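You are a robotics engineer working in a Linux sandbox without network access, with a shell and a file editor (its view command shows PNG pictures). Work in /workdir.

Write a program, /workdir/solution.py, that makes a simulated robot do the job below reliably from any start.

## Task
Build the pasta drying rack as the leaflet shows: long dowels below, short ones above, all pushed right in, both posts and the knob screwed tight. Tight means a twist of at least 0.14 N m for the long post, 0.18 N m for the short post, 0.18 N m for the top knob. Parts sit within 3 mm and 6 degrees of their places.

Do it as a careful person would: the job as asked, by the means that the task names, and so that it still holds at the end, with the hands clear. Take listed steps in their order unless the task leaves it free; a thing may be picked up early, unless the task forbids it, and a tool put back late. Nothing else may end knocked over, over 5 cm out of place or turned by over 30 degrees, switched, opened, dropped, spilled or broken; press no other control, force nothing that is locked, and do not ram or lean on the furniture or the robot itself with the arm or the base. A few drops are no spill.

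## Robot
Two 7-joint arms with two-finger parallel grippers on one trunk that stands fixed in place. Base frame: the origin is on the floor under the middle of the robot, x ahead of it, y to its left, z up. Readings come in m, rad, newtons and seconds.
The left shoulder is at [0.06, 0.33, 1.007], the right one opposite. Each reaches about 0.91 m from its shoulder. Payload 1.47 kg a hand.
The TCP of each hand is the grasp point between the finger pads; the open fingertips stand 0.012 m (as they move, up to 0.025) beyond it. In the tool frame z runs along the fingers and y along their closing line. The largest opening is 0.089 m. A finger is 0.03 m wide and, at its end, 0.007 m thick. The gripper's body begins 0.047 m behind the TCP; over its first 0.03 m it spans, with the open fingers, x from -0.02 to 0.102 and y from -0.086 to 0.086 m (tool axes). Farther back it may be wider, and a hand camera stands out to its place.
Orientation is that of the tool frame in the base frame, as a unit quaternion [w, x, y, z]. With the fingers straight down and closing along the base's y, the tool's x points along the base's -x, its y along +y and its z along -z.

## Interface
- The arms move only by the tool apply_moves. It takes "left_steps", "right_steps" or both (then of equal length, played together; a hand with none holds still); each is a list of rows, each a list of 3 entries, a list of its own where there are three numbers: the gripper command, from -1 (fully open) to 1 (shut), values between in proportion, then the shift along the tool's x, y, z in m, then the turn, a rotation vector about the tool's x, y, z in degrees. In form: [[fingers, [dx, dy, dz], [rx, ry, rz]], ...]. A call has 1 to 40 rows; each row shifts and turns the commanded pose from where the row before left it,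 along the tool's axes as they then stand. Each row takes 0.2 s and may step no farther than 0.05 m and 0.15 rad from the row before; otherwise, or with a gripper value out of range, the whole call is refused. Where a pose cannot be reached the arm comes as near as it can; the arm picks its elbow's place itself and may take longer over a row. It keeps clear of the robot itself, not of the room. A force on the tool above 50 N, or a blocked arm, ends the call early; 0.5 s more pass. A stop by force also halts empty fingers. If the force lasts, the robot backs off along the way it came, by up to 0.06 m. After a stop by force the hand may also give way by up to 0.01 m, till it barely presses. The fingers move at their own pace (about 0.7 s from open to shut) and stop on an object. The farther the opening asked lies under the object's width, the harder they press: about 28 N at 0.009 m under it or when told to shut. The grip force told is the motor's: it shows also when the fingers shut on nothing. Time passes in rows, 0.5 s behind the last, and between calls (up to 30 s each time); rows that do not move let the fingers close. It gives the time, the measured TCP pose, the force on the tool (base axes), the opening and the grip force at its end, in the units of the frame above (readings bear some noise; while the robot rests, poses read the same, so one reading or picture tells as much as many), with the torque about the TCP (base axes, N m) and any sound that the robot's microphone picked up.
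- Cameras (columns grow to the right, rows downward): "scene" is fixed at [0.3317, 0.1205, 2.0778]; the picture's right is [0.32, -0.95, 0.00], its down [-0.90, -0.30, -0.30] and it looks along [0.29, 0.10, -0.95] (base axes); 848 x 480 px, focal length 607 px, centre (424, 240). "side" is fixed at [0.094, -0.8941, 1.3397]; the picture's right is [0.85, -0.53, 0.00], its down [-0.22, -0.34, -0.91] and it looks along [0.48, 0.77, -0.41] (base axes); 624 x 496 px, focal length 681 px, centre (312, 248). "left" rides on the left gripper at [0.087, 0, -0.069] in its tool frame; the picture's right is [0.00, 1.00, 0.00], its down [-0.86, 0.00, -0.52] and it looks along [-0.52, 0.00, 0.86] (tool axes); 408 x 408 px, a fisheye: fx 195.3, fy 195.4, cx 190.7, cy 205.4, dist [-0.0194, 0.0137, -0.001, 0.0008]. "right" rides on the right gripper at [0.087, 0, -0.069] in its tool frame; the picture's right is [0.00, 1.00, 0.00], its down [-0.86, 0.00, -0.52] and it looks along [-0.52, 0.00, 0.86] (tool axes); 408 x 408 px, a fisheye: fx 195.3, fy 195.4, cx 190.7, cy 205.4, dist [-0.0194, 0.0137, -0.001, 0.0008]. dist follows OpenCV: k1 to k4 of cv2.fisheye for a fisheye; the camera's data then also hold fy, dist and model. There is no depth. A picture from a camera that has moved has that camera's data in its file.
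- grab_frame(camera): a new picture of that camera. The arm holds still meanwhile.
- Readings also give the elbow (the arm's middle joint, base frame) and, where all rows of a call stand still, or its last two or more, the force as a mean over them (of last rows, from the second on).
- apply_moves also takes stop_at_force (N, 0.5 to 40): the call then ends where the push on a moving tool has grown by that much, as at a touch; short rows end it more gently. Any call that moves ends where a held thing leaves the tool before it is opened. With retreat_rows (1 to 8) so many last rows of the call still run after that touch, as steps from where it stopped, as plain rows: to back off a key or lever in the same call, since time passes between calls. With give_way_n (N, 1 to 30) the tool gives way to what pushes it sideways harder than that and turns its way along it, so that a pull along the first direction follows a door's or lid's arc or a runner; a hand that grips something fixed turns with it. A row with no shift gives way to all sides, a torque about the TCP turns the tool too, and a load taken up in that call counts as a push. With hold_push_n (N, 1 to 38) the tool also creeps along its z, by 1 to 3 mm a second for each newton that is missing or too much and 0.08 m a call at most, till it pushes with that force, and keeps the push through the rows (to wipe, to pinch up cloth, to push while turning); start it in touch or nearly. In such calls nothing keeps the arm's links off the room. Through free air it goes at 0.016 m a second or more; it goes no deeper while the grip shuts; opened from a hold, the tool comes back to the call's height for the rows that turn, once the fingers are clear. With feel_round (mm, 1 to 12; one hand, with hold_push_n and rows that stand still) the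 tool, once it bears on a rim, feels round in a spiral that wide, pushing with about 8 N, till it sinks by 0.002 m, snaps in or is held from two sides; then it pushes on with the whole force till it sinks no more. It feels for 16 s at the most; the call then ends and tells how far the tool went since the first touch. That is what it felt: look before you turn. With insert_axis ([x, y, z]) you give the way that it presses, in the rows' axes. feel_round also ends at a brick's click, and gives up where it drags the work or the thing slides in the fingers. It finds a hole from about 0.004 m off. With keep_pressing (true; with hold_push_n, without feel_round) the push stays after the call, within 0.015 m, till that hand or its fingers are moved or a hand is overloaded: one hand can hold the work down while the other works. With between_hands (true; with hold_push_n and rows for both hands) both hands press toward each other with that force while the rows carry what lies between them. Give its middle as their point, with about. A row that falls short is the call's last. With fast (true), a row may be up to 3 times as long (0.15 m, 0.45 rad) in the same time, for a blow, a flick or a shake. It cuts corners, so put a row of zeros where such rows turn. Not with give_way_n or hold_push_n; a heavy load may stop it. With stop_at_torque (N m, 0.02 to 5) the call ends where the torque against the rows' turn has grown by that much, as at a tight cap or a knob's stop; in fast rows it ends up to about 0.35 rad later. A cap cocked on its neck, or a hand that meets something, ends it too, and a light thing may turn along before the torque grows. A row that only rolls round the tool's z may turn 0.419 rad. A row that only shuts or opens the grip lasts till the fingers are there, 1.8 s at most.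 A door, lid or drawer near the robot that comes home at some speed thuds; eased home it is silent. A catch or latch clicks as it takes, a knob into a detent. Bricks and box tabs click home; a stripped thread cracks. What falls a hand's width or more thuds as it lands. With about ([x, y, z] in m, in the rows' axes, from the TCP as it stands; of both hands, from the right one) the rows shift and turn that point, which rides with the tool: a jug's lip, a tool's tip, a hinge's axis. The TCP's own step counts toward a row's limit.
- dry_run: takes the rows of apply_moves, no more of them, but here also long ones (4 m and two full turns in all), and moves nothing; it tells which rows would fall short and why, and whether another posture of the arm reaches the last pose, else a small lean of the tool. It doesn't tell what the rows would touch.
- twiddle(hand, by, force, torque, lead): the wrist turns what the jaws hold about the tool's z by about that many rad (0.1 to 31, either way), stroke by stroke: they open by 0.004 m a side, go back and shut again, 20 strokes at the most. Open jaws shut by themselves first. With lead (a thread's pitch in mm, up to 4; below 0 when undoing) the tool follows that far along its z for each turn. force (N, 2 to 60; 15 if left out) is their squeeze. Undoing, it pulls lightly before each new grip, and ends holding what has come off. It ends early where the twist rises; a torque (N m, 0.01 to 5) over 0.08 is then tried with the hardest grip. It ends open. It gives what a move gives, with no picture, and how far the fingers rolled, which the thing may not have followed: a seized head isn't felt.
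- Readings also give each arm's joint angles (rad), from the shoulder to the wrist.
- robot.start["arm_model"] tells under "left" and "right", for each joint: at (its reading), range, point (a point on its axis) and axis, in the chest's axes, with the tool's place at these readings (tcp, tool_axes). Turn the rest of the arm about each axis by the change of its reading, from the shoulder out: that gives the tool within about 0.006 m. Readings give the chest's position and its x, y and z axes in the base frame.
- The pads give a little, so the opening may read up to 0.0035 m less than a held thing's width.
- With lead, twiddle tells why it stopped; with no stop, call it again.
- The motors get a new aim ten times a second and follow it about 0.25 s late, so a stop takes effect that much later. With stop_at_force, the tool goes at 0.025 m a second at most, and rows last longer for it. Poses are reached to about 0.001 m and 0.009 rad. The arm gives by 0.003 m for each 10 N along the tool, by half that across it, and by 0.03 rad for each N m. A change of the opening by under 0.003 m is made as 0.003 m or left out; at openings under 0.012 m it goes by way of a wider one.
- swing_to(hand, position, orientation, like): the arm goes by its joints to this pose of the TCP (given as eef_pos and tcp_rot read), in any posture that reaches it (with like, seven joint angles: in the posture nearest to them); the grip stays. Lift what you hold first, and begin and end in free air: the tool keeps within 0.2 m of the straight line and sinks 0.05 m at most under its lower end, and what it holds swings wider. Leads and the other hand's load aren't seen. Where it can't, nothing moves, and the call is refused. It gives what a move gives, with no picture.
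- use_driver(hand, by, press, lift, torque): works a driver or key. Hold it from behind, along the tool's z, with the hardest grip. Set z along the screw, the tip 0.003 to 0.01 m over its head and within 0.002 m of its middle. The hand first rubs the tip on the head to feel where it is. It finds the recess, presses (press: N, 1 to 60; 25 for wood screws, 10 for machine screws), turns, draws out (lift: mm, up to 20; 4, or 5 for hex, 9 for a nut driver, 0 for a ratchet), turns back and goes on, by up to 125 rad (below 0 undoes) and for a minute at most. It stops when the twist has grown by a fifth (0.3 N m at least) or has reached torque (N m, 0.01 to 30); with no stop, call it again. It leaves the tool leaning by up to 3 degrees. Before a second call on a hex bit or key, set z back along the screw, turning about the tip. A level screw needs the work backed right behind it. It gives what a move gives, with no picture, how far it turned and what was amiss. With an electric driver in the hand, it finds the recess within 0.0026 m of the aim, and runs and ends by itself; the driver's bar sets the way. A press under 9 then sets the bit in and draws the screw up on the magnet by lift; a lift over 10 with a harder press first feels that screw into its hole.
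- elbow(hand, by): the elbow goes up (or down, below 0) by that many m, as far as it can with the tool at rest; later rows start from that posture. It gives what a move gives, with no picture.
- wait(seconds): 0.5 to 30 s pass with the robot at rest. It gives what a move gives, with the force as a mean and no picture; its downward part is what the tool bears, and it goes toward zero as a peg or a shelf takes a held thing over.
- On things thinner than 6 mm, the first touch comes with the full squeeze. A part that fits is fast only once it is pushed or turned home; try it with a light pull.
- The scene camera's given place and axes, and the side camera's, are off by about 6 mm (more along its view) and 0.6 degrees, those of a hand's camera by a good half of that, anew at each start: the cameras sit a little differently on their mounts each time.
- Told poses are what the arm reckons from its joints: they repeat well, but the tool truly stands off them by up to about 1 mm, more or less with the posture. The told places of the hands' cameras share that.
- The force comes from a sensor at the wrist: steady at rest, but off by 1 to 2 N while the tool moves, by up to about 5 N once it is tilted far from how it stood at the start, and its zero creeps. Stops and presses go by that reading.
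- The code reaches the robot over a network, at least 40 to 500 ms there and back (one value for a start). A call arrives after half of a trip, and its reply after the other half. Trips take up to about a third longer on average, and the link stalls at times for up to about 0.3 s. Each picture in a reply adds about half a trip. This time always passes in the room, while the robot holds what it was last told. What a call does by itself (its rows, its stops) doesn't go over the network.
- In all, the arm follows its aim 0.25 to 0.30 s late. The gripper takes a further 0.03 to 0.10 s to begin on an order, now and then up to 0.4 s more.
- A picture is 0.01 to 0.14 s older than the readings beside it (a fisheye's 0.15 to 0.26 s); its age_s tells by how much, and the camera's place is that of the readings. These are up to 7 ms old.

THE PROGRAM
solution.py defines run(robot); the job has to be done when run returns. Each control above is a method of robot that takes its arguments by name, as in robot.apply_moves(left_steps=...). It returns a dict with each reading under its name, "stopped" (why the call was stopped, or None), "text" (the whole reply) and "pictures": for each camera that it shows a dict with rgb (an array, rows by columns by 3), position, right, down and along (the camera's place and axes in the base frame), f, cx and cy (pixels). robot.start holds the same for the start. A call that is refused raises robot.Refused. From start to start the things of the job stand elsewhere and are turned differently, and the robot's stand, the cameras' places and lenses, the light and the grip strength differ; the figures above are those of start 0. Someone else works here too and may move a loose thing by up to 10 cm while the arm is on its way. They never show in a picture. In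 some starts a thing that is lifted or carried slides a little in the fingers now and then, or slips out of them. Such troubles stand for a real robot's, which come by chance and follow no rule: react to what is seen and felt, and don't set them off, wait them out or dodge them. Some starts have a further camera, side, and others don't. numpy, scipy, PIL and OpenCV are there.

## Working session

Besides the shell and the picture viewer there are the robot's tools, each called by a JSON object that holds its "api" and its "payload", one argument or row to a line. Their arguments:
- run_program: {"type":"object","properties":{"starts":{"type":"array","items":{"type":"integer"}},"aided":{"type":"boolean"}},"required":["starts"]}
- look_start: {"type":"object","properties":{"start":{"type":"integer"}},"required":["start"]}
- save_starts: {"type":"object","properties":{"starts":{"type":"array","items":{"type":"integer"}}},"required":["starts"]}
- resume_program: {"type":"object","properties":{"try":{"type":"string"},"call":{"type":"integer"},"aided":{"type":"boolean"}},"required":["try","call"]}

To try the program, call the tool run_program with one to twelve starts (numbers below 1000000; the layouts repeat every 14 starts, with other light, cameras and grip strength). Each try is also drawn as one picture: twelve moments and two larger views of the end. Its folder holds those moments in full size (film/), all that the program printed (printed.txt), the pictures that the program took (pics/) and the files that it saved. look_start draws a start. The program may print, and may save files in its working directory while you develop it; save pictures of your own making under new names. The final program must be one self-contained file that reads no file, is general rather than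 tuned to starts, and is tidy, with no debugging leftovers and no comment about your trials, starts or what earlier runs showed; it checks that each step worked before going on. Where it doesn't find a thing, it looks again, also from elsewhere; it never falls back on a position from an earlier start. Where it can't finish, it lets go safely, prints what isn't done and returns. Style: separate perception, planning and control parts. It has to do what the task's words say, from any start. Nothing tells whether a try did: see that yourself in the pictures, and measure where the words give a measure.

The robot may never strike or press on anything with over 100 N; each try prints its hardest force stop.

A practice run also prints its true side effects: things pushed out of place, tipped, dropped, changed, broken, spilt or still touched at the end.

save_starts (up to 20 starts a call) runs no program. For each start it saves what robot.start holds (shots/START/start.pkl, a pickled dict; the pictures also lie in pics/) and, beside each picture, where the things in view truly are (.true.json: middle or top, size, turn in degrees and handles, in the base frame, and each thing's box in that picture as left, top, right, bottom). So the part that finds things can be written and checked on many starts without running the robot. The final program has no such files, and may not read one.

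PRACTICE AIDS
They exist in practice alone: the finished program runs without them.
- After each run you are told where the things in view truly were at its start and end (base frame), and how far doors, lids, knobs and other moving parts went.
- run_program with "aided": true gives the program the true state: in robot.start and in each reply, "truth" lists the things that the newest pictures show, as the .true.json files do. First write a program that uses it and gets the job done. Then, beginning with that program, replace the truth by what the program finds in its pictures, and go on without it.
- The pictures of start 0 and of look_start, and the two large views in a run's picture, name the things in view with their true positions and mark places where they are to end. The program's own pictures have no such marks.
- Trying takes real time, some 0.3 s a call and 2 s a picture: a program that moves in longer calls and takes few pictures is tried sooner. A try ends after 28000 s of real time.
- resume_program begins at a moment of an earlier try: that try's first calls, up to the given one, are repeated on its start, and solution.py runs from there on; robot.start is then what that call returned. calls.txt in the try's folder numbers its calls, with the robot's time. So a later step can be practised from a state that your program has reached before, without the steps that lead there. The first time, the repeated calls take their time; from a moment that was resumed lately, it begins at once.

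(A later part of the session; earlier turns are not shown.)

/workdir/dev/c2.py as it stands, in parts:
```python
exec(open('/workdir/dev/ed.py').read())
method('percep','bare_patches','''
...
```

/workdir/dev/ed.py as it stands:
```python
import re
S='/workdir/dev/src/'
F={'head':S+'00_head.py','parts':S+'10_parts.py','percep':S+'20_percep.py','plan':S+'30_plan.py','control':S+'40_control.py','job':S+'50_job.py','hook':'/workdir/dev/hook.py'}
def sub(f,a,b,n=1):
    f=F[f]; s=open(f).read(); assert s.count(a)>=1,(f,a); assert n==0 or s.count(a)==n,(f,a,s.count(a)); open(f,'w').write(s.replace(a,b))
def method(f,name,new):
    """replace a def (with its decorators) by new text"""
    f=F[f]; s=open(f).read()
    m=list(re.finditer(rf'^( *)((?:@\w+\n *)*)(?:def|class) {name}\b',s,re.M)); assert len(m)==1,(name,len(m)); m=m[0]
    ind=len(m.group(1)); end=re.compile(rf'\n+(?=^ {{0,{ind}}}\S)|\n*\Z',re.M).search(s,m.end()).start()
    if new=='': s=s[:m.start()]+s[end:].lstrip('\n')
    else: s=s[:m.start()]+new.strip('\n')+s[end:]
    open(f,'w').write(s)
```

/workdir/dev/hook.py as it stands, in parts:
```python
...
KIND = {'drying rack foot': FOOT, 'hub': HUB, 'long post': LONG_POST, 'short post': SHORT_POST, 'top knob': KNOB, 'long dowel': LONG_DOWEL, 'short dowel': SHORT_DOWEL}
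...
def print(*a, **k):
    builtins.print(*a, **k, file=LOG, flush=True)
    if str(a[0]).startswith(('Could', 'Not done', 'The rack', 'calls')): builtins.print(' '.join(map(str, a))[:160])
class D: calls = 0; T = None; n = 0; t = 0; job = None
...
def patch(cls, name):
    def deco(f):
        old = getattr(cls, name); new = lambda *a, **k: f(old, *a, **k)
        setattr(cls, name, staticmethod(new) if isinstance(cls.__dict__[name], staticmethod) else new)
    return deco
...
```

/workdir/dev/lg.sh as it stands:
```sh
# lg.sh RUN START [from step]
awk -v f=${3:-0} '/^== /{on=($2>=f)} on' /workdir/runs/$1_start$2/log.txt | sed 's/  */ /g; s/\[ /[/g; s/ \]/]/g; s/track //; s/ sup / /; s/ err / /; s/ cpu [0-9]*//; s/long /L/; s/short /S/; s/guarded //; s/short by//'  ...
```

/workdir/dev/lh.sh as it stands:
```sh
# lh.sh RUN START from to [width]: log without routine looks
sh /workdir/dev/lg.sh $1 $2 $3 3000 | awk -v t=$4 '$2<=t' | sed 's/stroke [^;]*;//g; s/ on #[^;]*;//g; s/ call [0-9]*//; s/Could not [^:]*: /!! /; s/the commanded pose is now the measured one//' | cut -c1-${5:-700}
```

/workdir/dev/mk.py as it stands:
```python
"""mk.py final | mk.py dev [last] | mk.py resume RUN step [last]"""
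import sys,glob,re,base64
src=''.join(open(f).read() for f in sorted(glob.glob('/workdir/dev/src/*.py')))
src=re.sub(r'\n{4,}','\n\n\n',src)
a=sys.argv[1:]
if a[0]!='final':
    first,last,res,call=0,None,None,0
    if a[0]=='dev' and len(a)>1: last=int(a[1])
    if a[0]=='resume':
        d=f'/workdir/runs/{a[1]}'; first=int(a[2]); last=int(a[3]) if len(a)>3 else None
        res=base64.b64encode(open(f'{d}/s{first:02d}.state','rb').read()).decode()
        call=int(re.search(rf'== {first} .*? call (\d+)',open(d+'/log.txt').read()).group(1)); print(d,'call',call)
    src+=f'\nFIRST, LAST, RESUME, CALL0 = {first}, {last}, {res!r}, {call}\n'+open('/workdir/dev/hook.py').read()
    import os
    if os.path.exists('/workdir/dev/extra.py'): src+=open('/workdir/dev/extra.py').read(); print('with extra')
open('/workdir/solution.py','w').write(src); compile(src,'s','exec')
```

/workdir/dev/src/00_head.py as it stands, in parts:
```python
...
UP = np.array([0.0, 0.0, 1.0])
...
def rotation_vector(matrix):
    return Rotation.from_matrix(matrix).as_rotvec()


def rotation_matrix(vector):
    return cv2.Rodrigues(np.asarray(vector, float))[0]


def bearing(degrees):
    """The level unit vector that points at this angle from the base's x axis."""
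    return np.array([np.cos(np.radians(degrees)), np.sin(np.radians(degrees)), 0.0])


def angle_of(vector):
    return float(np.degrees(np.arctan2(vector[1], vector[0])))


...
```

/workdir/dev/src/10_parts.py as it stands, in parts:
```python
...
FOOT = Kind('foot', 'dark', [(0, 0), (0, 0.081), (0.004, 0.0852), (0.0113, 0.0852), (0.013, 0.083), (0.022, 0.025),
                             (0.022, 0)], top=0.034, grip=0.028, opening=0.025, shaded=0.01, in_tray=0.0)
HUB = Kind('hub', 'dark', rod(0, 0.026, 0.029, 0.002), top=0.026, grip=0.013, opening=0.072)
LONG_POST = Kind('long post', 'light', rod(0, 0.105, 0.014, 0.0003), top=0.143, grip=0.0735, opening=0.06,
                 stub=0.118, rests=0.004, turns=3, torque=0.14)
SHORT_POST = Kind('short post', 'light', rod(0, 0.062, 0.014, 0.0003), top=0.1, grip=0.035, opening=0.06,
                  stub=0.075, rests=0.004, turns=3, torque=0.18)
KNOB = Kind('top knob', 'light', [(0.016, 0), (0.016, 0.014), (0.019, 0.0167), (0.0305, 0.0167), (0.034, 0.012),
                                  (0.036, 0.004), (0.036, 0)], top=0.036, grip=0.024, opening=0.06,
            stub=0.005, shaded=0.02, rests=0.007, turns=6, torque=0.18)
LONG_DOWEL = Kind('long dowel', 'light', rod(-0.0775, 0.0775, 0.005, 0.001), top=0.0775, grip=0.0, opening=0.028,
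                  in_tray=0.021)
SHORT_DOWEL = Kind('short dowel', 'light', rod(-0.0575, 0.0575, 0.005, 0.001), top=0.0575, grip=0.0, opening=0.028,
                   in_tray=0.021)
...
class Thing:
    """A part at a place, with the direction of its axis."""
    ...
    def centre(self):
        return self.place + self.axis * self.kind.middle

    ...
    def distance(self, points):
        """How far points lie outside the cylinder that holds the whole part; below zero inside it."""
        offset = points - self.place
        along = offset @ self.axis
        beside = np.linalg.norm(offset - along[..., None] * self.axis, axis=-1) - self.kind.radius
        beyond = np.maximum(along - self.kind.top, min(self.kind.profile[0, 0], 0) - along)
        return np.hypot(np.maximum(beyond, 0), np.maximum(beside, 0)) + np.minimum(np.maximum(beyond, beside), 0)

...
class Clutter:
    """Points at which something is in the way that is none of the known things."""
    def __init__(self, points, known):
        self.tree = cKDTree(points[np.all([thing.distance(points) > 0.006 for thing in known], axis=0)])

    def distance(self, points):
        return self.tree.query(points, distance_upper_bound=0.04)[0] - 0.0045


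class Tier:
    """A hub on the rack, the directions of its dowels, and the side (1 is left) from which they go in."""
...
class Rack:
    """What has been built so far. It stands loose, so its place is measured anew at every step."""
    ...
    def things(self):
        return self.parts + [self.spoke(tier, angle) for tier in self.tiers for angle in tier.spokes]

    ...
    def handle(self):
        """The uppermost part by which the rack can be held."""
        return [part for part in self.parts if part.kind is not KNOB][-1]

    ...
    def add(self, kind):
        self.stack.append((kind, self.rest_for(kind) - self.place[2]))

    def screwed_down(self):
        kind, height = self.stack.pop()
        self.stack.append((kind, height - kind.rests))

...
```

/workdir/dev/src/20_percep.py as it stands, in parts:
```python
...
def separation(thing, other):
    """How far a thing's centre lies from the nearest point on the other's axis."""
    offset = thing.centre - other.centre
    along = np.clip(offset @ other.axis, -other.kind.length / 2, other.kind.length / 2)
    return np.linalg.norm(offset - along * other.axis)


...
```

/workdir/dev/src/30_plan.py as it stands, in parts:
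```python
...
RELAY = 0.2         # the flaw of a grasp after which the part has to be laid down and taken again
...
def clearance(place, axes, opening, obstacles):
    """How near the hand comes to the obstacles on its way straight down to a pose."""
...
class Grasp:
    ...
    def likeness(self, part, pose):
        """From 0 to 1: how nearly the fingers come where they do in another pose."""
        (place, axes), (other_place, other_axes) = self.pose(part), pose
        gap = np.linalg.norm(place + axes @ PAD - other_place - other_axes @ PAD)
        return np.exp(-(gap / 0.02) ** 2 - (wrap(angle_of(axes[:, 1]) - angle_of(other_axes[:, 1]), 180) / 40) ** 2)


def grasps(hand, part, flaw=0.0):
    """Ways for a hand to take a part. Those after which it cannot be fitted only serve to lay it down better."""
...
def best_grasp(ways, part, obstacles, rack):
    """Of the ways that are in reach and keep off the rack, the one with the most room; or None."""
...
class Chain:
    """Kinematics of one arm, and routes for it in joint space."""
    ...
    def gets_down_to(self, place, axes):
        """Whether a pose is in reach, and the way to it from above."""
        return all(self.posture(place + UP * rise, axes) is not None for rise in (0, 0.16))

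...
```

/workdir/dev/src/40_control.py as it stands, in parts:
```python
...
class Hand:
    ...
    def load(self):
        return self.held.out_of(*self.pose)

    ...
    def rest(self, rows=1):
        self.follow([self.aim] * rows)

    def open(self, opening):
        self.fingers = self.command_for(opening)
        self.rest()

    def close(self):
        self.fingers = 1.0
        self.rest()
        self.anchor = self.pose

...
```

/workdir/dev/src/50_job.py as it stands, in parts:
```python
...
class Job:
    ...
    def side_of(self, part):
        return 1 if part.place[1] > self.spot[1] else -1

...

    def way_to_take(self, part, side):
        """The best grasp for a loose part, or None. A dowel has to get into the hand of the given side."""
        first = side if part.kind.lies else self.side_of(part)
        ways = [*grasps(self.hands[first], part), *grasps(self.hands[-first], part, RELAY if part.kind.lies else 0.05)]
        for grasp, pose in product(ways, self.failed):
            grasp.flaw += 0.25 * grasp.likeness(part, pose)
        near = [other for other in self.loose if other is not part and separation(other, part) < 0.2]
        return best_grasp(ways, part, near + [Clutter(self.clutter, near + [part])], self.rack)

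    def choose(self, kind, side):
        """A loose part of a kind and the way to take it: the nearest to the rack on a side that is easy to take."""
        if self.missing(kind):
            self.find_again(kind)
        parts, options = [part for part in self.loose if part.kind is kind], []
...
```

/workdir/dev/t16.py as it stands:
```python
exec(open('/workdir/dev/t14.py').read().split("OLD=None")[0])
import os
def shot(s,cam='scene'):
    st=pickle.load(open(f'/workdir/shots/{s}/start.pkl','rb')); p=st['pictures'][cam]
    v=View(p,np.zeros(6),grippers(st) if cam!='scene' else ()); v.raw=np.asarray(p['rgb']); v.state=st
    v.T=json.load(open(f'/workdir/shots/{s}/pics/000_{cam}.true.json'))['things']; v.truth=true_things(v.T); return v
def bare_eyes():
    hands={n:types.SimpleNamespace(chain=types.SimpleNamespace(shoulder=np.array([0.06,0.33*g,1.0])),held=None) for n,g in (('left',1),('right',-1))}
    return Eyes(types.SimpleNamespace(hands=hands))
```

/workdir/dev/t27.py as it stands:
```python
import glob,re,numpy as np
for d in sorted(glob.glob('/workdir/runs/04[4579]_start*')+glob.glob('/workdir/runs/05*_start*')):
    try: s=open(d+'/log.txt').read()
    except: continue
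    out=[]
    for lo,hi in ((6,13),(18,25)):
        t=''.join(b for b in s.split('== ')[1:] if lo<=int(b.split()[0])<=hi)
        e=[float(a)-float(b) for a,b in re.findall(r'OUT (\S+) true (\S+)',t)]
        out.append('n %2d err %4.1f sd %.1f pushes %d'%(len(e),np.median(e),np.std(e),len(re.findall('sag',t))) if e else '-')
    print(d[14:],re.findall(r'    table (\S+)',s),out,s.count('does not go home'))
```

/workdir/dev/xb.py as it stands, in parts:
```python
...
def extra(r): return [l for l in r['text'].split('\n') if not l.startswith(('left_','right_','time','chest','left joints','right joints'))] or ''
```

View /workdir/view/m.png

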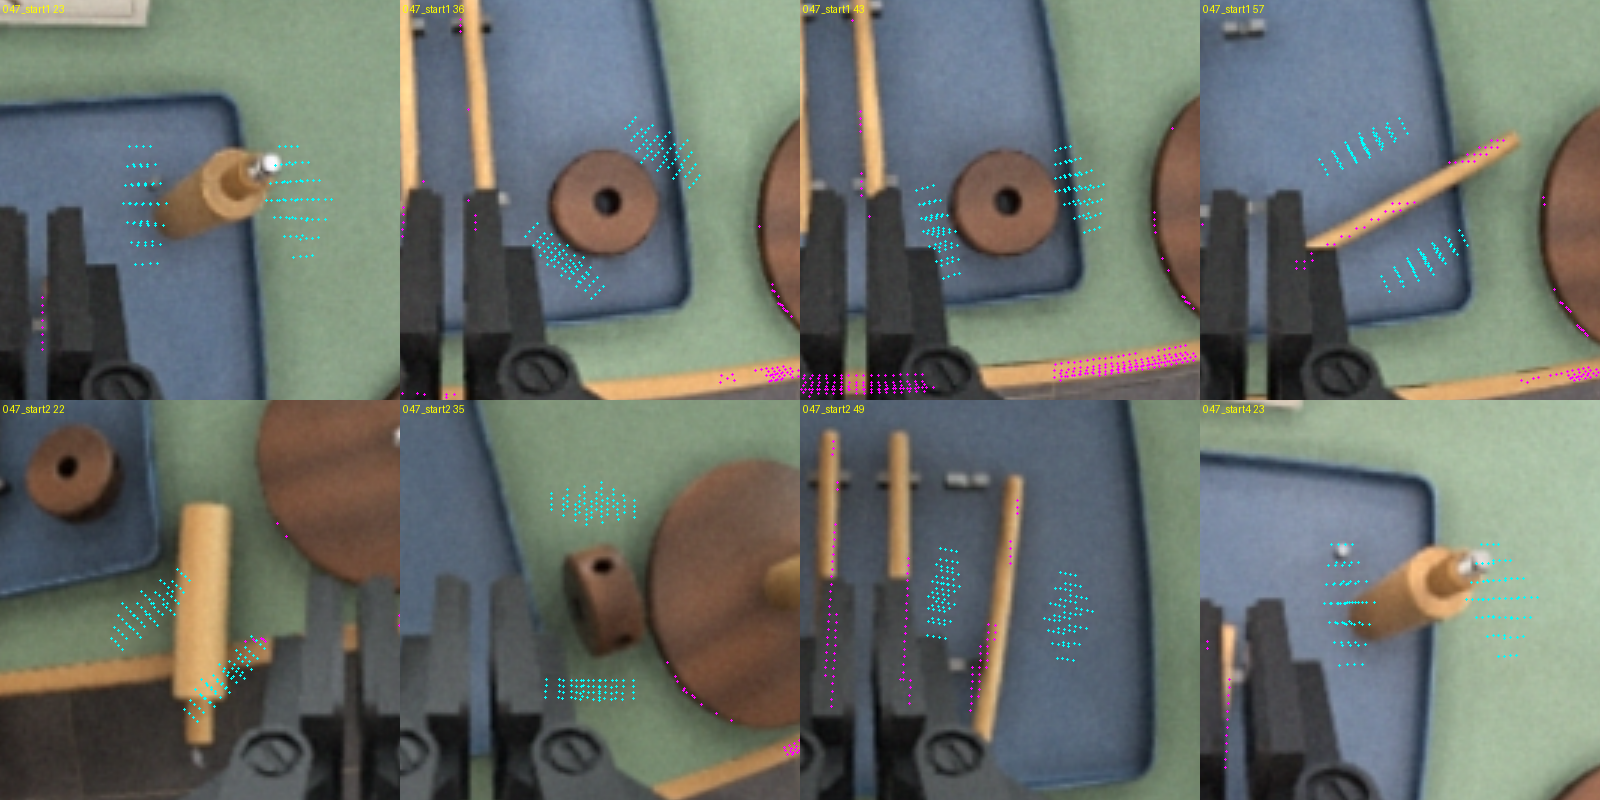

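```bash
cd /workdir; cat > /tmp/e4.py <<'E'
exec(open('/workdir/dev/ed.py').read())
sub('parts','thing.distance(points) > 0.006 for','thing.distance(points) > 0.008 for')
method('job','way_to_take','''
    def way_to_take(self, part, side):
        """The best grasp for a loose part, or None. A dowel has to get into the hand of the given side.
        After a grasp has failed, the like of it is shunned, and so is whatever was seen round the part."""
        first = side if part.kind.lies else self.side_of(part)
        ways = [*grasps(self.hands[first], part), *grasps(self.hands[-first], part, RELAY if part.kind.lies else 0.05)]
        near = [other for other in self.loose if other is not part and separation(other, part) < 0.2]
        for grasp, pose in product(ways, self.failed):
            grasp.flaw += 0.25 * grasp.likeness(part, pose)
        if self.failed:
            near.append(Clutter(self.clutter, near + [part]))
        return best_grasp(ways, part, near, self.rack)
''')
E
python /tmp/e4.py; python - <<'E'
import pickle
for s in (8,9,11,12,1,2,4,6,3,5,10,13): print(s,pickle.load(open(f'/workdir/shots/{s}/start.pkl','rb'))['left_eef_pos'])
E
cat > dev/extra_drops.py <<'E'

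import pickle as _p
def plan_for(job):
    x = round(job.body.robot.start['left_eef_pos'][0], 4)
    return PLANS.get(x, ({}, {}))
@patch(Hand, 'travel')
def _(old, h, place, axes, *a, **k):
    DROPS = plan_for(D.job)[0]
    if h.held is not None and DROPS.get(D.step):
        DROPS[D.step] -= 1
        rng = np.random.default_rng(int(abs(h.body.robot.start['left_eef_pos'][0]) * 1e4) + D.step)
        share = rng.uniform(0, 0.9)
        old(h, h.place + share * (place - h.place), h.pose[1] @ rotation_matrix(share * rotation_vector(h.pose[1].T @ axes)))
        print('    INJECT drop at', h.load.centre * 1000, 'share %.1f' % share)
        h.open(h.width + 0.012); h.rest(3); h.close()
        h.body.robot.grab_frame(camera='scene'); k_ = h.held.kind
        print('    now', [(np.round(np.array(t['centre']) * 1000).astype(int).tolist(), t['tilt'], round(t['yaw'])) for t in D.T or [] if KIND.get(t['name']) is k_])
    return old(h, place, axes, *a, **k)
D.n_step = -1
@patch(Job, 'get_ready')
def _(old, job):
    MOVES = plan_for(job)[1]
    if not job.tries:
        D.n_step += 1
        if D.n_step in MOVES: job.spot = job.spot + [*MOVES[D.n_step], 0]
    old(job)
E
cat > dev/inj.py <<'E'
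"""inj.py START:drop,drop[:m] ... writes dev/extra.py"""
import sys,pickle
P={}
for a in sys.argv[1:]:
    s,d,*m=a.split(':'); x=round(float(pickle.load(open(f'/workdir/shots/{s}/start.pkl','rb'))['left_eef_pos'][0]),4)
    P[x]=({int(k):1 for k in d.split(',') if k},{5:(0.0,0.035),8:(0.0,-0.035),14:(0.03,0.02),22:(-0.03,-0.02),27:(0.0,-0.03)} if m else {})
open('/workdir/dev/extra.py','w').write(f'\nPLANS = {P}\n'+open('/workdir/dev/extra_drops.py').read()); print(P)
E
python dev/inj.py 8:14,20,27 12:14,27:m; python dev/mk.py dev
```

```text
8 [0.4579, 0.2429, 1.0106]
9 [0.485, 0.2239, 1.0037]
11 [0.4422, 0.1362, 1.037]
12 [0.4006, 0.2317, 1.092]
1 [0.4217, 0.1913, 1.0355]
2 [0.492, 0.311, 1.0257]
4 [0.3046, 0.6472, 1.0762]
6 [0.3785, 0.102, 1.0908]
3 [0.4522, 0.0983, 1.0367]
5 [0.4548, 0.2787, 1.0555]
10 [0.4518, 0.1035, 1.014]
13 [0.4338, 0.1615, 1.0112]
{0.4579: ({14: 1, 20: 1, 27: 1}, {}), 0.4006: ({14: 1, 27: 1}, {5: (0.0, 0.035), 8: (0.0, -0.035), 14: (0.03, 0.02), 22: (-0.03, -0.02), 27: (0.0, -0.03)})}
with extra
```

{"api": "run_program", "payload": {
  "starts": [1001,1000,8,12],
  "aided": true
}}

```text
start 1001: the program ran to its end; ended at 1465 s after 1248 calls; force stops 0; side effects: none; picture: runs/052_start1001/film.png
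truly, at the start (base frame, m): drying rack foot middle [0.677, 0.011, 0.757], turned 163.0 degrees; hub middle [0.649, 0.206, 0.758], turned -90.0 degrees; long dowel middle [0.709, 0.271, 0.761], turned -90.0 degrees; long dowel middle [0.709, 0.311, 0.761], turned -90.0 degrees; long dowel middle [0.71, 0.351, 0.761], turned -90.0 degrees; long dowel middle [0.71, 0.391, 0.761], turned -90.0 degrees; hub middle [0.67, -0.188, 0.758], turned -100.0 degrees; short dowel middle [0.718, -0.263, 0.761], turned -100.0 degrees; short dowel middle [0.711, -0.302, 0.761], turned -100.0 degrees; short dowel middle [0.705, -0.342, 0.761], turned -100.0 degrees; short dowel middle [0.698, -0.381, 0.761], turned -100.0 degrees; long post middle [0.834, 0.211, 0.816], turned -90.0 degrees; short post middle [0.852, -0.225, 0.795], turned -100.0 degrees; top knob middle [0.763, -0.21, 0.763], turned -100.0 degrees
truly, at the end (base frame, m): drying rack foot middle [0.616, 0.008, 0.757], turned 155.0 degrees; hub middle [0.616, 0.008, 0.88], turned 125.0 degrees; long dowel middle [0.687, 0.06, 0.877], turned 126.0 degrees; long dowel middle [0.666, -0.064, 0.878], turned 35.0 degrees; long dowel middle [0.543, -0.042, 0.879], turned -56.0 degrees; long dowel middle [0.565, 0.08, 0.881], turned -145.0 degrees; hub middle [0.616, 0.008, 0.968], turned -12.0 degrees; short dowel middle [0.683, -0.004, 0.968], turned 81.0 degrees; short dowel middle [0.629, 0.075, 0.968], turned 169.0 degrees; short dowel middle [0.549, 0.02, 0.967], turned -100.0 degrees; short dowel middle [0.602, -0.059, 0.968], turned -11.0 degrees; long post middle [0.616, 0.008, 0.834], turned -129.0 degrees; short post middle [0.616, 0.008, 0.943], turned -77.0 degrees; top knob middle [0.616, 0.008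, 0.999], turned -116.0 degrees; juice glass middle [0.6, 0.8, 0.945], turned -90.0 degrees
Could not push short dowel 1 in: the dowel does not go home.
The rack is built.
calls 1248 t 1465.2

start 1000: the program ran to its end; ended at 1682 s after 1189 calls; force stops 0; side effects: none; picture: runs/052_start1000/film.png
truly, at the start (base frame, m): drying rack foot middle [0.692, 0.055, 0.757], turned 117.0 degrees; hub middle [0.63, 0.255, 0.758], turned -91.0 degrees; long dowel middle [0.691, 0.319, 0.761], turned -91.0 degrees; long dowel middle [0.692, 0.359, 0.761], turned -91.0 degrees; long dowel middle [0.692, 0.399, 0.761], turned -91.0 degrees; long dowel middle [0.693, 0.439, 0.761], turned -91.0 degrees; hub middle [0.611, -0.167, 0.758], turned -83.0 degrees; short dowel middle [0.679, -0.224, 0.761], turned -83.0 degrees; short dowel middle [0.683, -0.264, 0.761], turned -83.0 degrees; short dowel middle [0.688, -0.304, 0.761], turned -83.0 degrees; short dowel middle [0.693, -0.343, 0.761], turned -83.0 degrees; long post middle [0.815, 0.257, 0.816], turned -91.0 degrees; short post middle [0.796, -0.15, 0.795], turned -83.0 degrees; top knob middle [0.706, -0.161, 0.763], turned -83.0 degrees
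truly, at the end (base frame, m): drying rack foot middle [0.601, 0.038, 0.757], turned 127.0 degrees; hub middle [0.601, 0.039, 0.88], turned 131.0 degrees; long dowel middle [0.667, 0.097, 0.878], turned 131.0 degrees; long dowel middle [0.658, -0.028, 0.879], turned 40.0 degrees; long dowel middle [0.534, -0.018, 0.879], turned -50.0 degrees; long dowel middle [0.541, 0.104, 0.878], turned -137.0 degrees; hub middle [0.601, 0.038, 0.968], turned -5.0 degrees; short dowel middle [0.668, 0.032, 0.968], turned 85.0 degrees; short dowel middle [0.606, 0.106, 0.967], turned 175.0 degrees; short dowel middle [0.533, 0.045, 0.968], turned -95.0 degrees; short dowel middle [0.595, -0.03, 0.968], turned -4.0 degrees; long post middle [0.601, 0.038, 0.834], turned -117.0 degrees; short post middle [0.601, 0.038, 0.943], turned -87.0 degrees; top knob middle [0.601, 0.038, 0.999], turned -112.0 degrees
The rack is built.
calls 1189 t 1682.2

start 8: the program ran to its end; ended at 2234 s after 1672 calls; force stops 0; side effects: none; picture: runs/052_start8/film.png
truly, at the start (base frame, m): drying rack foot middle [0.691, 0.124, 0.757], turned -77.0 degrees; hub middle [0.604, 0.346, 0.758], turned -87.0 degrees; long dowel middle [0.66, 0.414, 0.761], turned -87.0 degrees; long dowel middle [0.657, 0.454, 0.761], turned -87.0 degrees; long dowel middle [0.655, 0.494, 0.761], turned -87.0 degrees; long dowel middle [0.652, 0.534, 0.761], turned -87.0 degrees; hub middle [0.629, -0.053, 0.758], turned -94.0 degrees; short dowel middle [0.685, -0.122, 0.761], turned -94.0 degrees; short dowel middle [0.682, -0.162, 0.761], turned -94.0 degrees; short dowel middle [0.68, -0.202, 0.761], turned -94.0 degrees; short dowel middle [0.677, -0.242, 0.761], turned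 -94.0 degrees; long post middle [0.788, 0.362, 0.816], turned -87.0 degrees; short post middle [0.813, -0.07, 0.795], turned -94.0 degrees; top knob middle [0.724, -0.064, 0.763], turned -94.0 degrees; grey rack tray middle [0.708, -0.148, 0.749], turned -94.0 degrees; blue rack tray middle [0.683, 0.441, 0.749], turned -87.0 degrees
truly, at the end (base frame, m): drying rack foot middle [0.598, 0.13, 0.757], turned -85.0 degrees; hub middle [0.598, 0.129, 0.88], turned 125.0 degrees; long dowel middle [0.671, 0.179, 0.878], turned 124.0 degrees; long dowel middle [0.649, 0.057, 0.879], turned 35.0 degrees; long dowel middle [0.527, 0.077, 0.878], turned -54.0 degrees; long dowel middle [0.547, 0.201, 0.879], turned -145.0 degrees; hub middle [0.599, 0.13, 0.968], turned -8.0 degrees; short dowel middle [0.531, 0.14, 0.966], turned -98.0 degrees; short dowel middle [0.666, 0.122, 0.968], turned 84.0 degrees; short dowel middle [0.592, 0.062, 0.967], turned 170.0 degrees; short dowel middle [0.608, 0.197, 0.968], turned 172.0 degrees; long post middle [0.598, 0.13, 0.834], turned -138.0 degrees; short post middle [0.598, 0.129, 0.943], turned 9.0 degrees; top knob middle [0.73, 0.024, 0.756], turned -58.0 degrees
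truly, parts that move: white pizza box left side turns from 90 (shut) to 0 (open) degrees: 0 at the start, 0 to 0 on the way, 0 at the end; white pizza box left front ear turns from 90 (shut) to 0 (open) degrees: -0 at the start, -0 to -0 on the way, -0 at the end; white pizza box left back ear turns from 90 (shut) to 0 (open) degrees: 0 at the start, 0 to 0 on the way, 0 at the end
Could not set the short post on: the short post has slipped out of the fingers.
Could not push short dowel 1 in: the fingers have met something beside the short dowel.
Could not push short dowel 2 in: the fingers have met something beside the short dowel.
Could not push short dowel 2 in: the short dowel has slipped out of the fingers.
Could not push short dowel 2 in: the fingers have met something beside the short dowel.
Could not push short dowel 3 in: the fingers have met something beside the short dowel.
Could not push short dowel 3 in: the fingers have missed the short dowel.
Could not set the top knob on: the top knob has slipped out of the fingers.
Could not set the top knob on: the top knob is out of reach.
Could not set the top knob on: the top knob is out of reach.
Could not set the top knob on: the top knob is out of reach.
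Could not set the top knob on: the top knob is out of reach.
Could not set the top knob on: the top knob is out of reach.
Not done: set the top knob on; screw the top knob tight; even out the stagger
calls 1672 t 2233.4

start 12: the program ran to its end; ended at 1606 s after 1348 calls; force stops 0; side effects: none; picture: runs/052_start12/film.png
truly, at the start (base frame, m): drying rack foot middle [0.72, 0.155, 0.757], turned -176.0 degrees; hub middle [0.606, 0.361, 0.758], turned -98.0 degrees; long dowel middle [0.674, 0.417, 0.761], turned -98.0 degrees; long dowel middle [0.68, 0.457, 0.761], turned -98.0 degrees; long dowel middle [0.685, 0.496, 0.761], turned -98.0 degrees; long dowel middle [0.691, 0.536, 0.761], turned -98.0 degrees; hub middle [0.61, -0.055, 0.758], turned -90.0 degrees; short dowel middle [0.67, -0.12, 0.761], turned -90.0 degrees; short dowel middle [0.67, -0.16, 0.761], turned -90.0 degrees; short dowel middle [0.67, -0.2, 0.761], turned -90.0 degrees; short dowel middle [0.67, -0.24, 0.761], turned -90.0 degrees; long post middle [0.79, 0.34, 0.816], turned -98.0 degrees; short post middle [0.795, -0.06, 0.795], turned -90.0 degrees; top knob middle [0.705, -0.06, 0.763], turned -90.0 degrees; grey rack tray middle [0.695, -0.145, 0.749], turned -90.0 degrees
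truly, at the end (base frame, m): drying rack foot middle [0.597, 0.138, 0.757], turned 165.0 degrees; hub middle [0.597, 0.137, 0.88], turned 139.0 degrees; long dowel middle [0.656, 0.203, 0.877], turned 138.0 degrees; long dowel middle [0.664, 0.081, 0.879], turned 50.0 degrees; long dowel middle [0.539, 0.071, 0.878], turned -41.0 degrees; long dowel middle [0.53, 0.194, 0.879], turned -130.0 degrees; hub middle [0.597, 0.138, 0.968], turned 124.0 degrees; short dowel middle [0.653, 0.175, 0.968], turned 124.0 degrees; short dowel middle [0.559, 0.194, 0.967], turned -147.0 degrees; short dowel middle [0.54, 0.1, 0.967], turned -57.0 degrees; short dowel middle [0.635, 0.081, 0.968], turned 34.0 degrees; long post middle [0.597, 0.138, 0.834], turned -155.0 degrees; short post middle [0.597, 0.138, 0.943], turned -101.0 degrees; top knob middle [0.721, 0.155, 0.757], turned -34.0 degrees
Could not set the short post on: the short post has slipped out of the fingers.
Could not set the top knob on: [0.7 0.  1. ] is out of reach of the right arm.
Could not set the top knob on: the top knob has slipped out of the fingers.
Could not set the top knob on: the top knob is out of reach.
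Could not set the top knob on: the top knob is out of reach.
Could not set the top knob on: the top knob is out of reach.
Could not set the top knob on: the top knob is out of reach.
Not done: set the top knob on; screw the top knob tight; even out the stagger
calls 1348 t 1606.0
```

```bash
cd /workdir; python dev/t27.py | tail -4; grep -H -E 'LIFT|stagger -?[0-9]' runs/052_*/log.txt | sed 's/runs.052_//; s/.log.txt: */ /' | tr '\n' ';'
```

```text
052_start1000 ['0.7400'] ['n  8 err  0.4 sd 0.5 pushes 2', 'n  4 err -0.7 sd 0.5 pushes 0'] 0
052_start1001 ['0.7399'] ['n  4 err -0.8 sd 0.3 pushes 0', 'n 11 err  0.7 sd 6.3 pushes 2'] 1
052_start12 ['0.7400'] ['n  8 err  0.6 sd 0.6 pushes 1', 'n  5 err -1.1 sd 0.4 pushes 0'] 0
052_start8 ['0.7397'] ['n  5 err -0.2 sd 0.1 pushes 0', 'n 10 err -1.5 sd 0.6 pushes 3'] 0
start1000 LIFT -0.5;start1000 LIFT -0.5;start1000 LIFT -0.4;start1000 stagger 7.4;start1000 stagger 2.8;start1000 stagger -0.5;start1001 LIFT -1.4;start1001 LIFT -0.1;start1001 stagger 7.9;start1001 stagger 4.0;start1001 stagger -0.8;start12 LIFT 0.3;start12 LIFT 0.3;start12 LIFT -1.2;start12 stagger 0.8;start12 stagger 5.2;start8 LIFT -0.4;start8 LIFT -1.4;start8 stagger 8.4;start8 stagger 2.0;start8 stagger 3.5;
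```

```bash
cd /workdir; cp -r dev/src dev/src_052; sh dev/lh.sh 052 1001 17 29 1500 | grep -v -E '^== (19|21|23|25) '; echo; sh dev/lh.sh 052 1000 2 5 800
```

```text
== 17 turn a hole of that hub to the side t 802 | rack #76 [614 6] [-0.3 0.6]; hole -114.7 2.3; rack #77 [614 6] [-1.2 0.6]; rack #78 [613 7] [0.1 -0.6]; hole -93.9 1.1; rack #79 [613 7] [0.8 -0.8]; rack #78 [613 7] [0.2 -0.6]; LIFT -0.1;
== 18 push Sdowel 1 in t 829 | #80 Sdowel [1.1 -1. -0.1] dyaw 0.4 slope 0.0; #81 Sdowel [0.3 -1. -0.1] dyaw 0.1 slope 0.0; rack #82 [613 7] [-0.1 -0.1]; rack #83 [613 7] [-3.2 -1.6]; load moved [0.6 0.6 -0.4] #83 Sdowel 0.91 [0.3 0.9 0.] dyaw -0.2 slope 0.1; hole -94.3 0.7; rack #84 [613 7] [0.2 -0.3]; hole -93.8 1.2; rack #85 [613 7] [-1.5 -0.6]; rack #86 [613 6] [0.2 0.7]; r stop Sby [-0.1 -8.7 -0.2] F [-0.7 -1.6 -0.3]; r end Sby [0.2 -2.1 -0.5] F [-0.3 -4.7 -1.2]; press F [-3 -23 2] yield [1 -3 0] -0.1/8 -0.1/13 -0.2/16 0.1/22 0.4/26 8.7/23 15.6/22 21.2/23; eased [1.1 0.5 0.1] [-1. -2.1 0.1] w 58.0; rack #87 [614 8] [-0.4 0.3]; spokes 0.2 0.4; OUT 11.7 true 11.2 tilt 87 yaw 2; OUT 11.4 sag -1.8 true 11.2 tilt 87 yaw 2; r stop Sby [0. -12.8 -0.3] F [0. -0.8 -0.1]; press F [-7 -35 -2] yield [4 7 1] 0.0/5 0.4/9 0.3/14 0.4/18 0.4/22 0.8/26 4.4/30 9.2/30 12.3/32 12.0/34 12.7/34 12.8/35 12.7/34 12.8/35 12.5/35 12.4/35; eased [0.8 0.7 0.1] [1. -4.1 -1.2] w 58.0; rack #89 [613 9] [0.3 0.9]; spokes -0.2 0.2; OUT 0.7 true -0.8 tilt 90 yaw 2; rack #90 [613 7] [0.2 0.6]; spokes None False; spokes -39.0 -0.8; rack #91 [613 7] [0.2 0.5]; spokes 0.8 -0.1; OUT 17.2 true -0.1 tilt 91 yaw 2;!! the dowel does not go home.;
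== 18 push Sdowel 1 in t 948 | rack #92 [613 7] [0.1 0.1]; spokes -0.2 -0.3; OUT 16.4 true -0.1 tilt 91 yaw 2; rack #93 [613 7] [-1.2 -0.2]; rack #94 [613 7] [-0.3 0.4]; spokes -1.2 -0.2; OUT 0.8 true -0.6 tilt 90 yaw 2; OUT 0.7 sag 1.3 true -0.7 tilt 90 yaw 2; r stop Sby [0.3 -14.5 -0.4] F [-0.5 -1.7 -0.2]; press F [-8 -35 -3] yield [6 8 2] -0.3/5 -0.3/9 -0.3/13 -0.4/18 -0.2/22 -0.1/27 0.2/32 0.6/35 1.2/35 0.6/36 1.3/36 1.2/36 1.7/36 1.6/36; eased [1.1 0.7 0.9] [5.4 -1.8 0.6] w 58.0; rack #96 [611 10] [0.2 -0.3]; spokes -0.2 -0.5; OUT 0.8 true 0.4 tilt 90 yaw 3; rack #97 [613 8] [0.5 0.3]; spokes -12.2 0.3; rack #98 [613 8] [0.2 0.4]; spokes -0.2 0.0; OUT 0.2 true -0.6 tilt 90 yaw 2;
== 20 push Sdowel 2 in t 1023 | #99 Sdowel [0.4 -0.7 -0.1] dyaw -0.1 slope 0.0; #100 Sdowel [0.5 -0.8 -0.1] dyaw 0.5 slope 0.0; rack #101 [613 8] [0.3 0.1]; rack #102 [613 8] [-3.3 -1.2]; load moved [0.5 -0.7 0.5] #102 Sdowel 0.84 [0.4 -0. -0.8] dyaw -0.1 slope 0.1; hole -95.3 0.7; rack #103 [613 8] [0.4 0.1]; hole -93.8 2.2; rack #104 [613 8] [-1.4 -0.3]; rack #105 [613 8] [0.5 -0.1]; r stop Sby [-0.9 -6.3 0.1] F [0.4 2. -0.1]; press F [-5 -22 1] yield [1 -1 0] 0.0/2 0.1/7 0.2/11 2.6/13 9.7/13 12.5/16 12.2/23; eased [0.4 0.9 0.3] [0.9 -3.1 0.1] w 58.0; rack #106 [613 8] [0.6 0.4]; spokes -10.2 -0.0; rack #107 [613 8] [0.6 0.3]; spokes 0.2 0.2; OUT -0.2 true 0.2 tilt 90 yaw 2;
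== 22 push Sdowel 3 in t 1106 | #108 Sdowel [0.4 -0.2 -0.2] dyaw 0.4 slope 0.0; #109 Sdowel [0.3 -0.6 -0.2] dyaw 0.2 slope 0.0; rack #110 [613 8] [0.5 0.5]; rack #111 [613 8] [-2.9 -0.7]; load moved [0.5 0.1 -0.] #111 Sdowel 0.90 [0.1 1.2 -0.4] dyaw 0.1 slope -0.1; hole -92.7 2.3; rack #112 [613 8] [0.8 0.3]; hole -94.0 1.0; rack #113 [613 8] [-2.1 -0.3]; rack #114 [612 7] [0.8 0.3]; r stop Sby [-0.4 -4.8 -0.4] F [-0.5 -1.2 0.]; press F [-3 -23 1] yield [1 0 0] -0.3/5 0.1/9 -0.1/13 0.0/17 5.2/18 12.4/19 12.3/23; eased [0.3 1. 0.4] [-0.4 -3.7 0.3] w 58.0; rack #115 [612 8] [0.7 0.3]; spokes -19.5 0.5; rack #116 [612 8] [0.7 0.2]; spokes -0.2 0.3; OUT 0.3 true -0.4 tilt 90 yaw 1;
== 24 push Sdowel 4 in t 1189 | #117 Sdowel [0.6 -0.1 -0.2] dyaw 0.1 slope 0.0; #118 Sdowel [0.4 -0.7 -0.2] dyaw 0.2 slope 0.0; rack #119 [612 9] [0.3 -0.6]; rack #120 [612 9] [-2.9 -1.7]; load moved [0.2 -0.1 -0.2] #120 Sdowel 0.90 [0.1 -0. -0.6] dyaw 0.1 slope 0.1; hole -94.9 1.1; rack #121 [612 9] [0.8 -0.2]; hole -94.7 1.3; rack #122 [612 9] [-1. -0.8]; rack #123 [612 8] [0.9 0.3]; r stop Sby [0. -6.3 0.4] F [-0.3 -1.4 0.]; press F [-3 -27 -1] yield [2 -1 0] -0.0/5 0.1/10 0.1/13 0.3/18 0.5/22 3.1/24 9.1/24 14.2/26 16.0/27; eased [1.4 0.5 0.5] [1.1 -2.3 -1.4] w 57.5; rack #124 [613 10] [0. -0.2]; spokes 0.0 -0.5; OUT 0.0 true 0.3 tilt 90 yaw 1; rack #125 [613 8] [-0. 0.7]; spokes -15.0 -0.2; rack #126 [613 8] [0.2 0.5]; spokes -0.2 -0.5; OUT -0.4 true -0.6 tilt 90 yaw 1;
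== 26 stagger the tiers t 1275 | rack #127 [613 8] [0.1 0.4]; spokes 0.2 -0.6; spokes -7.8 -0.0; stagger 7.9; rack #128 [613 8] [0.2 0.2]; spokes -0.8 -0.3; spokes -0.2 -0.3; stagger 4.0;
== 27 set the top knob on t 1287 | #129 top knob [0.6 -0.5 -0.1]; #130 top knob [0.6 -0.5 -0.1]; rack #131 [613 8] [0.1 -0.3]; rack #132 [613 8] [-2.4 0.4]; load moved [0.5 -0.3 0.1] #132 top knob 0.63 [0.4 -0.4 -0.3]; r stop Sby [0.1 -0.1 10.7] F [-0.4 0. 0.1];
== 28 screw the top knob tight t 1327 | rack #134 [613 8] [0.9 -1.];         twist 0.39 [-4.5 1.3 14.2] q7 1.01;
== 29 even out the stagger t 1449 | rack #135 [616 8] [0.3 -0.]; spokes -6.8 -0.5; spokes -2.0 -0.0; stagger -0.8;The rack is built.;calls 1248 t 1465.2;spot [595. 10.8 740.8];



== 2 set the Lpost on t 144 | #17 Lpost [-1.5 -1. 0.5]; #18 Lpost [-1.6 -0.9 0.5]; rack #19 [599 54] [-1. -1.]; rack #20 [599 54] [1. -0.1]; load moved [-0.4 -0. -1.2] #20 Lpost 0.70 [-1.8 -0.5 -1.]; l stop Sby [-0.2 -0. 9.2] F [-0.6 0.4 0.7];
== 3 screw the Lpost tight t 196 | rack #22 [599 53] [-1.9 0.2];     twist 0.38 [-1.4 -1.2 11.9] q7 -0.99;
== 4 slide a hub onto the Lpost t 280 | grasp left h 53 p 45 skew 0 aL0.013 flaw 0.010; #23 hub [1. -0.6 -0.1]; #24 hub [-0.7 -0.3 -0.2]; rack #25 [598 54] [-1.1 -0.5]; rack #26 [598 54] [0.9 0.1]; load moved [-1.3 0.7 0.3] #26 hub 0.70 [-1.4 -0.6 0.1]; l stop Sby [0.1 0. 10.1] F [-0.7 0.4 0.4];
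== 5 turn a hole of that hub to the side t 334 | rack #28 [599 54] [-1.7 0.]; hole 87.1 0.1; rack #29 [599 54] [-1.5 0.6]; rack #28 [599 54] [-1.7 0.1]; LIFT -0.5;
```

```bash
cd /workdir; sh dev/lh.sh 052 12 27 27 1100 | head -5;  sh dev/lh.sh 052 8 14 22 900 | grep -E '^== (14|18|20|22)' | sed 's/rack #[^;]*;//g; s/press [^;]*;//g; s/eased[^;]*;//g; s/hole [^;]*;//g' | cut -c1-560
```

```text
== 27 set the top knob on t 1510 | #147 top knob [-0.7 1.7 -0.]; #148 top knob [-0.6 0.3 -0.1]; INJECT drop at [614.8 26. 1042.6] share 0.6; ! apply_moves 1532.5 ['heard: thud, thud']; now [([721, 155, 757], 90, -34)]; width 0.0 not 33.4;!! the top knob has slipped out of the fingers.;
== 27 set the top knob on t 1546 | rack #149 [597 138] [-0.7 -1.1]; guess [755.6 -2.4 761.7] lying 1.00 pin None; guess [718. 155.8 771.] up 0.92 pin #156 top knob 0.98 [0.8 -0.4 -0.7] lean 97.8 TILT 90; axis [0.5, 0.85, -0.14] [725.8 161.5 755.2];!! the top knob is out of reach.;
== 27 set the top knob on t 1599 |!! the top knob is out of reach.;
== 27 set the top knob on t 1601 |!! the top knob is out of reach.;
== 14 set the Spost on t 740 | #67 Spost [0.6 0.4 -0.3]; #68 Spost [0.5 -0. -0.3]; INJECT drop at [802. -62.4 937.1] share 0.0; ! apply_moves 776.0 ['heard: thud']; now [([723, -57, 759], 90, 76)]; width 0.0 not 28.0;!! the short post has slipped out of the fingers.;
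== 14 set the Spost on t 792 |  guess [742.2 -61.4 758.7] lying 0.93 pin #73 Spost 0.91 [0.4 0.7 1.4] lean 89.3 TILT 90; axis [-0.97, 0.25, 0.01] [741.8 -61.1 760.2]; grasp right h 25 p 44 skew 40 aL0.035 flaw 0.023; #74 Spost [0.4 0.4 1.4] lean 89.3 TILT 90; #75 Spost [0.2 -0. 1.3] lean 89.3 TILT 90;   load moved [2.1 4.1 -6.9] #77 Spost 0.69 [1.3 1.4 -0.5] TILT 1; r stop Sby [0.1 -0.9 10.5] F [-0.4 -0.9 0.6];
== 18 push Sdowel 1 in t 1025 | #89 Sdowel [0.7 1. -0.4] dyaw 0.2 slope 0.0; #90 Sdowel [-0.5 0.8 -0.4] dyaw 0.3 slope 0.0; r stop Sby [0. 1. 24.5] F [0.2 0.1 0.2];!! the fingers have met something beside the short dowel.;
== 18 push Sdowel 1 in t 1053 | guess [688.3 -125.2 749.7] lying 0.88 pin #94 Sdowel 0.86 [1.1 1.2 -1.2] dyaw 0.5 slope 1.3; axis [-1.0, 0.06, 0.02] [686.1 -120.8 759.8]; #95 Sdowel [0.9 1.6 -0.3] dyaw 0.0 slope 0.0; #96 Sdowel [-0.1 0.7 -0.3] dyaw 0.5 slope 0.0;   load moved [-0.1 -0.2 0.2] #98 Sdowel 0.95 [0.6 -0.1 0.] dyaw -0.2 slope 0.2;      r stop Sby [0.6 -3.8 0.5] F [-0.2 -1.7 -0.2];    spokes -0.2 -0.3; OUT 11.9 true 13.2 tilt 91 yaw 1; OUT 11.7 sag 0.4 true 13.2 tilt 91 yaw 1; r stop Sby [0.5 -13.5 0.1] F [0.9 -1.4 -0.4]; press F [-6 -36 -3] yi
== 20 push Sdowel 2 in t 1214 | grasp right h -4 p 44 skew 0 aL0.000 flaw 0.002; #107 Sdowel [0.8 1.1 -1.2] dyaw 0.1 slope 1.3; #108 Sdowel [-0.2 -0.2 -1.3] dyaw 0.3 slope 1.3; r stop Sby [0.2 0.3 24.3] F [0.2 -0.3 0.];!! the fingers have met something beside the short dowel.;
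== 20 push Sdowel 2 in t 1236 | guess [704.9 15.2 749.7] lying 1.00 pin None; guess [729.3 195.2 749.7] lying 0.94 pin None; guess [689.1 -125. 749.7] lying 0.88 pin #118 Sdowel 0.87 [0.7 0.2 -1.1] dyaw 0.3 slope 0.5; axis [-1.0, 0.06, 0.01] [685.7 -120.8 759.9]; #119 Sdowel [0.5 1.2 -0.3] dyaw 0.4 slope 0.0; #120 Sdowel [-0.8 -0.2 -0.3] dyaw 0.2 slope 0.0; INJECT drop at [664. -166.2 1015.7] share 0.2; ! apply_moves 1338.8 ['heard: thud']; now [([685, -121, 761], 90, -94), ([532, 133, 968], 90, -94), ([673, -140, 750], 90, 86), ([677, -241, 761], 90, -9
== 20 push Sdowel 2 in t 1355 | guess [705. 15.1 749.7] lying 1.00 pin None; guess [674.2 -139.9 749.6] lying 0.97 pin #127 Sdowel 0.97 [1.4 1. 1.] dyaw 1.0 slope 4.3; axis [-1.0, 0.05, 0.07] [674.4 -139. 751.]; #128 Sdowel [0.3 0.1 -1.1] dyaw 0.6 slope 0.5; #129 Sdowel [-0.6 -0.6 -1.1] dyaw 0.2 slope 0.5; r stop Sby [0.5 0.7 22.8] F [0. 0. 0.1];!! the fingers have met something beside the short dowel.;
== 20 push Sdowel 2 in t 1420 | guess [704.9 15.2 749.7] lying 1.00 pin None; guess [729.3 195.3 749.7] lying 0.94 pin None; guess [560.8 200.4 749.7] lying 0.67 pin None; guess [776.4 102.1 749.7] lying 1.00 pin None; guess [743.1 -147. 749.7] lying 1.00 pin #146 Sdowel 0.86 [-0.6 0.6 -1.7] dyaw -0.8 slope -3.9; axis [-0.99, 0.08, -0.07] [684.4 -120.4 759.3]; grasp right h -23 p 45 skew -20 aL0.000 flaw 0.011; #147 Sdowel [1.2 0.9 -0.4] dyaw 0.2 slope 0.0; #148 Sdowel [-0.4 0.2 -0.4] dyaw 0.3 slope 0.0;   load moved [-0.2 1.1 -0.7] #150 Sdowel 0.93 [0.5
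== 22 push Sdowel 3 in t 1643 | grasp right h -5 p 49 skew 0 aL0.000 flaw 0.002; #156 Sdowel [-0.8 0.5 -1.7] dyaw -0.5 slope -3.9; #157 Sdowel [-1.4 -0.3 -1.8] dyaw -0.2 slope -3.9; r stop Sby [0.5 0.3 21.2] F [0.2 0. -0.1];!! the fingers have met something beside the short dowel.;
== 22 push Sdowel 3 in t 1667 | guess [729.3 194.9 749.7] lying 1.00 pin None; guess [705.4 14.9 749.7] lying 0.92 pin None; guess [560.8 200.5 749.7] lying 0.64 pin None; guess [742.7 -145.6 749.7] lying 1.00 pin #171 Sdowel 0.86 [0.3 0.6 -1.5] dyaw -0.6 slope -0.4; axis [-1.0, 0.08, -0.01] [687.3 -119.4 759.5]; grasp right h 17 p 15 skew 20 aL0.040 flaw 0.223; #172 Sdowel [1.6 0.8 0.8] dyaw -0.6 slope 4.3; #173 Sdowel [1.2 -0.1 0.7] dyaw -0.7 slope 4.3; r stop Sby [0.4 0.8 10.6] F [-0.2 0.6 1.]; width 0.0 not 10.0;!! the fingers have missed the short d
== 22 push Sdowel 3 in t 1789 | guess [729.3 194.8 749.7] lying 1.00 pin None; guess [705.6 15. 749.7] lying 0.96 pin None; guess [686. -148.2 749.7] lying 0.83 pin #183 Sdowel 0.91 [1.2 0. 0.8] dyaw 0.7 slope -3.5; axis [1.0, -0.01, -0.06] [686.2 -147. 750.8]; grasp right h -5 p 45 skew 0 aL-0.016 flaw 0.130; #184 Sdowel [0.4 0.7 -2.5] dyaw -1.0 slope -0.4 TILT 92; #185 Sdowel [0.4 0. -2.5] dyaw -0.8 slope -0.4 TILT 92; r stop Sby [0.5 -0.2 7.9] F [-0.2 0.4 1.4];   load moved [-0.1 0.2 3.4] #187 Sdowel 0.71 [0.1 -0.3 2.] dyaw -1.1 slope 0.1 TILT 92;    
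```

```bash
cd /workdir; cat > dev/t31.py <<'E'
# share of stray poses round the rack that have a grasp
exec(open('/workdir/dev/t16.py').read())
st=pickle.load(open('/workdir/shots/2/start.pkl','rb')); HH={g:types.SimpleNamespace(chain=Chain(st,n),sign=g) for n,g in (('left',1),('right',-1))}
def rack_for(kind,y,lo=135,up=-90):
    rack=Rack(Thing(FOOT,[0.6,y,0.74]))
    for k in (LONG_POST,HUB,SHORT_POST,HUB)[:{SHORT_POST:2,HUB:3}.get(kind,4)]:
        rack.add(k); rack.screwed_down()
        if k is HUB: rack.tiers.append(Tier((LONG_DOWEL,SHORT_DOWEL)[len(rack.tiers)],1-2*len(rack.tiers),rack.handle.centre[2]))
    rack.tiers[0].spokes=[lo+90*i for i in range(4)]
    if kind is KNOB: rack.tiers[1].spokes=[up+90*i for i in range(4)]
    if kind is SHORT_DOWEL: rack.tiers[1].spokes=[-184,-274]
    return rack
def feasible(part,rack):
    for g in sorted([*grasps(HH[1],part),*grasps(HH[-1],part)],key=lambda g:g.flaw):
        pose=g.pose(part)
        if clearance(*pose,g.opening,rack.things[1:])>0.004 and g.hand.chain.gets_down_to(*pose): return True
    return False
rng=np.random.default_rng(0)
for kind in (KNOB,SHORT_DOWEL,SHORT_POST,HUB):
    res=[]
    for i in range(int(sys.argv[1])):
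        y=rng.uniform(0,.19); r=rng.uniform(.1,.2); a=rng.uniform(-120,120); ax=UP if kind is HUB else bearing(rng.uniform(0,360))
        c=np.array([0.6,y,0.74+(kind.middle if kind is HUB else kind.radius)])+r*bearing(a); p=Thing(kind,c-ax*kind.middle,ax)
        now=feasible(p,rack_for(kind,y))
        low=now or any(feasible(p,rack_for(kind,y,lo=a+45+d)) for d in (0,20,-20))
        both=low or (kind is KNOB and any(feasible(p,rack_for(kind,y,a+45+d,a+45+d)) for d in (0,20,-20)))
        res.append((now,low,both))
        if not both: print('   no',kind.name,'r %.2f a %.0f ax %.0f'%(r,a,angle_of(ax)))
    print(kind.name,np.mean(res,axis=0),flush=True)
E
timeout 550 python dev/t31.py 30
```

```text
   no top knob r 0.11 a 31 ax -26
   no top knob r 0.10 a 62 ax -175
top knob [0.4 0.8 0.9]
   no short dowel r 0.11 a 88 ax 21
short dowel [0.8 1.  1. ]
   no short post r 0.11 a -26 ax 27
short post [0.8 1.  1. ]
hub [0.5 1.  1. ]
```

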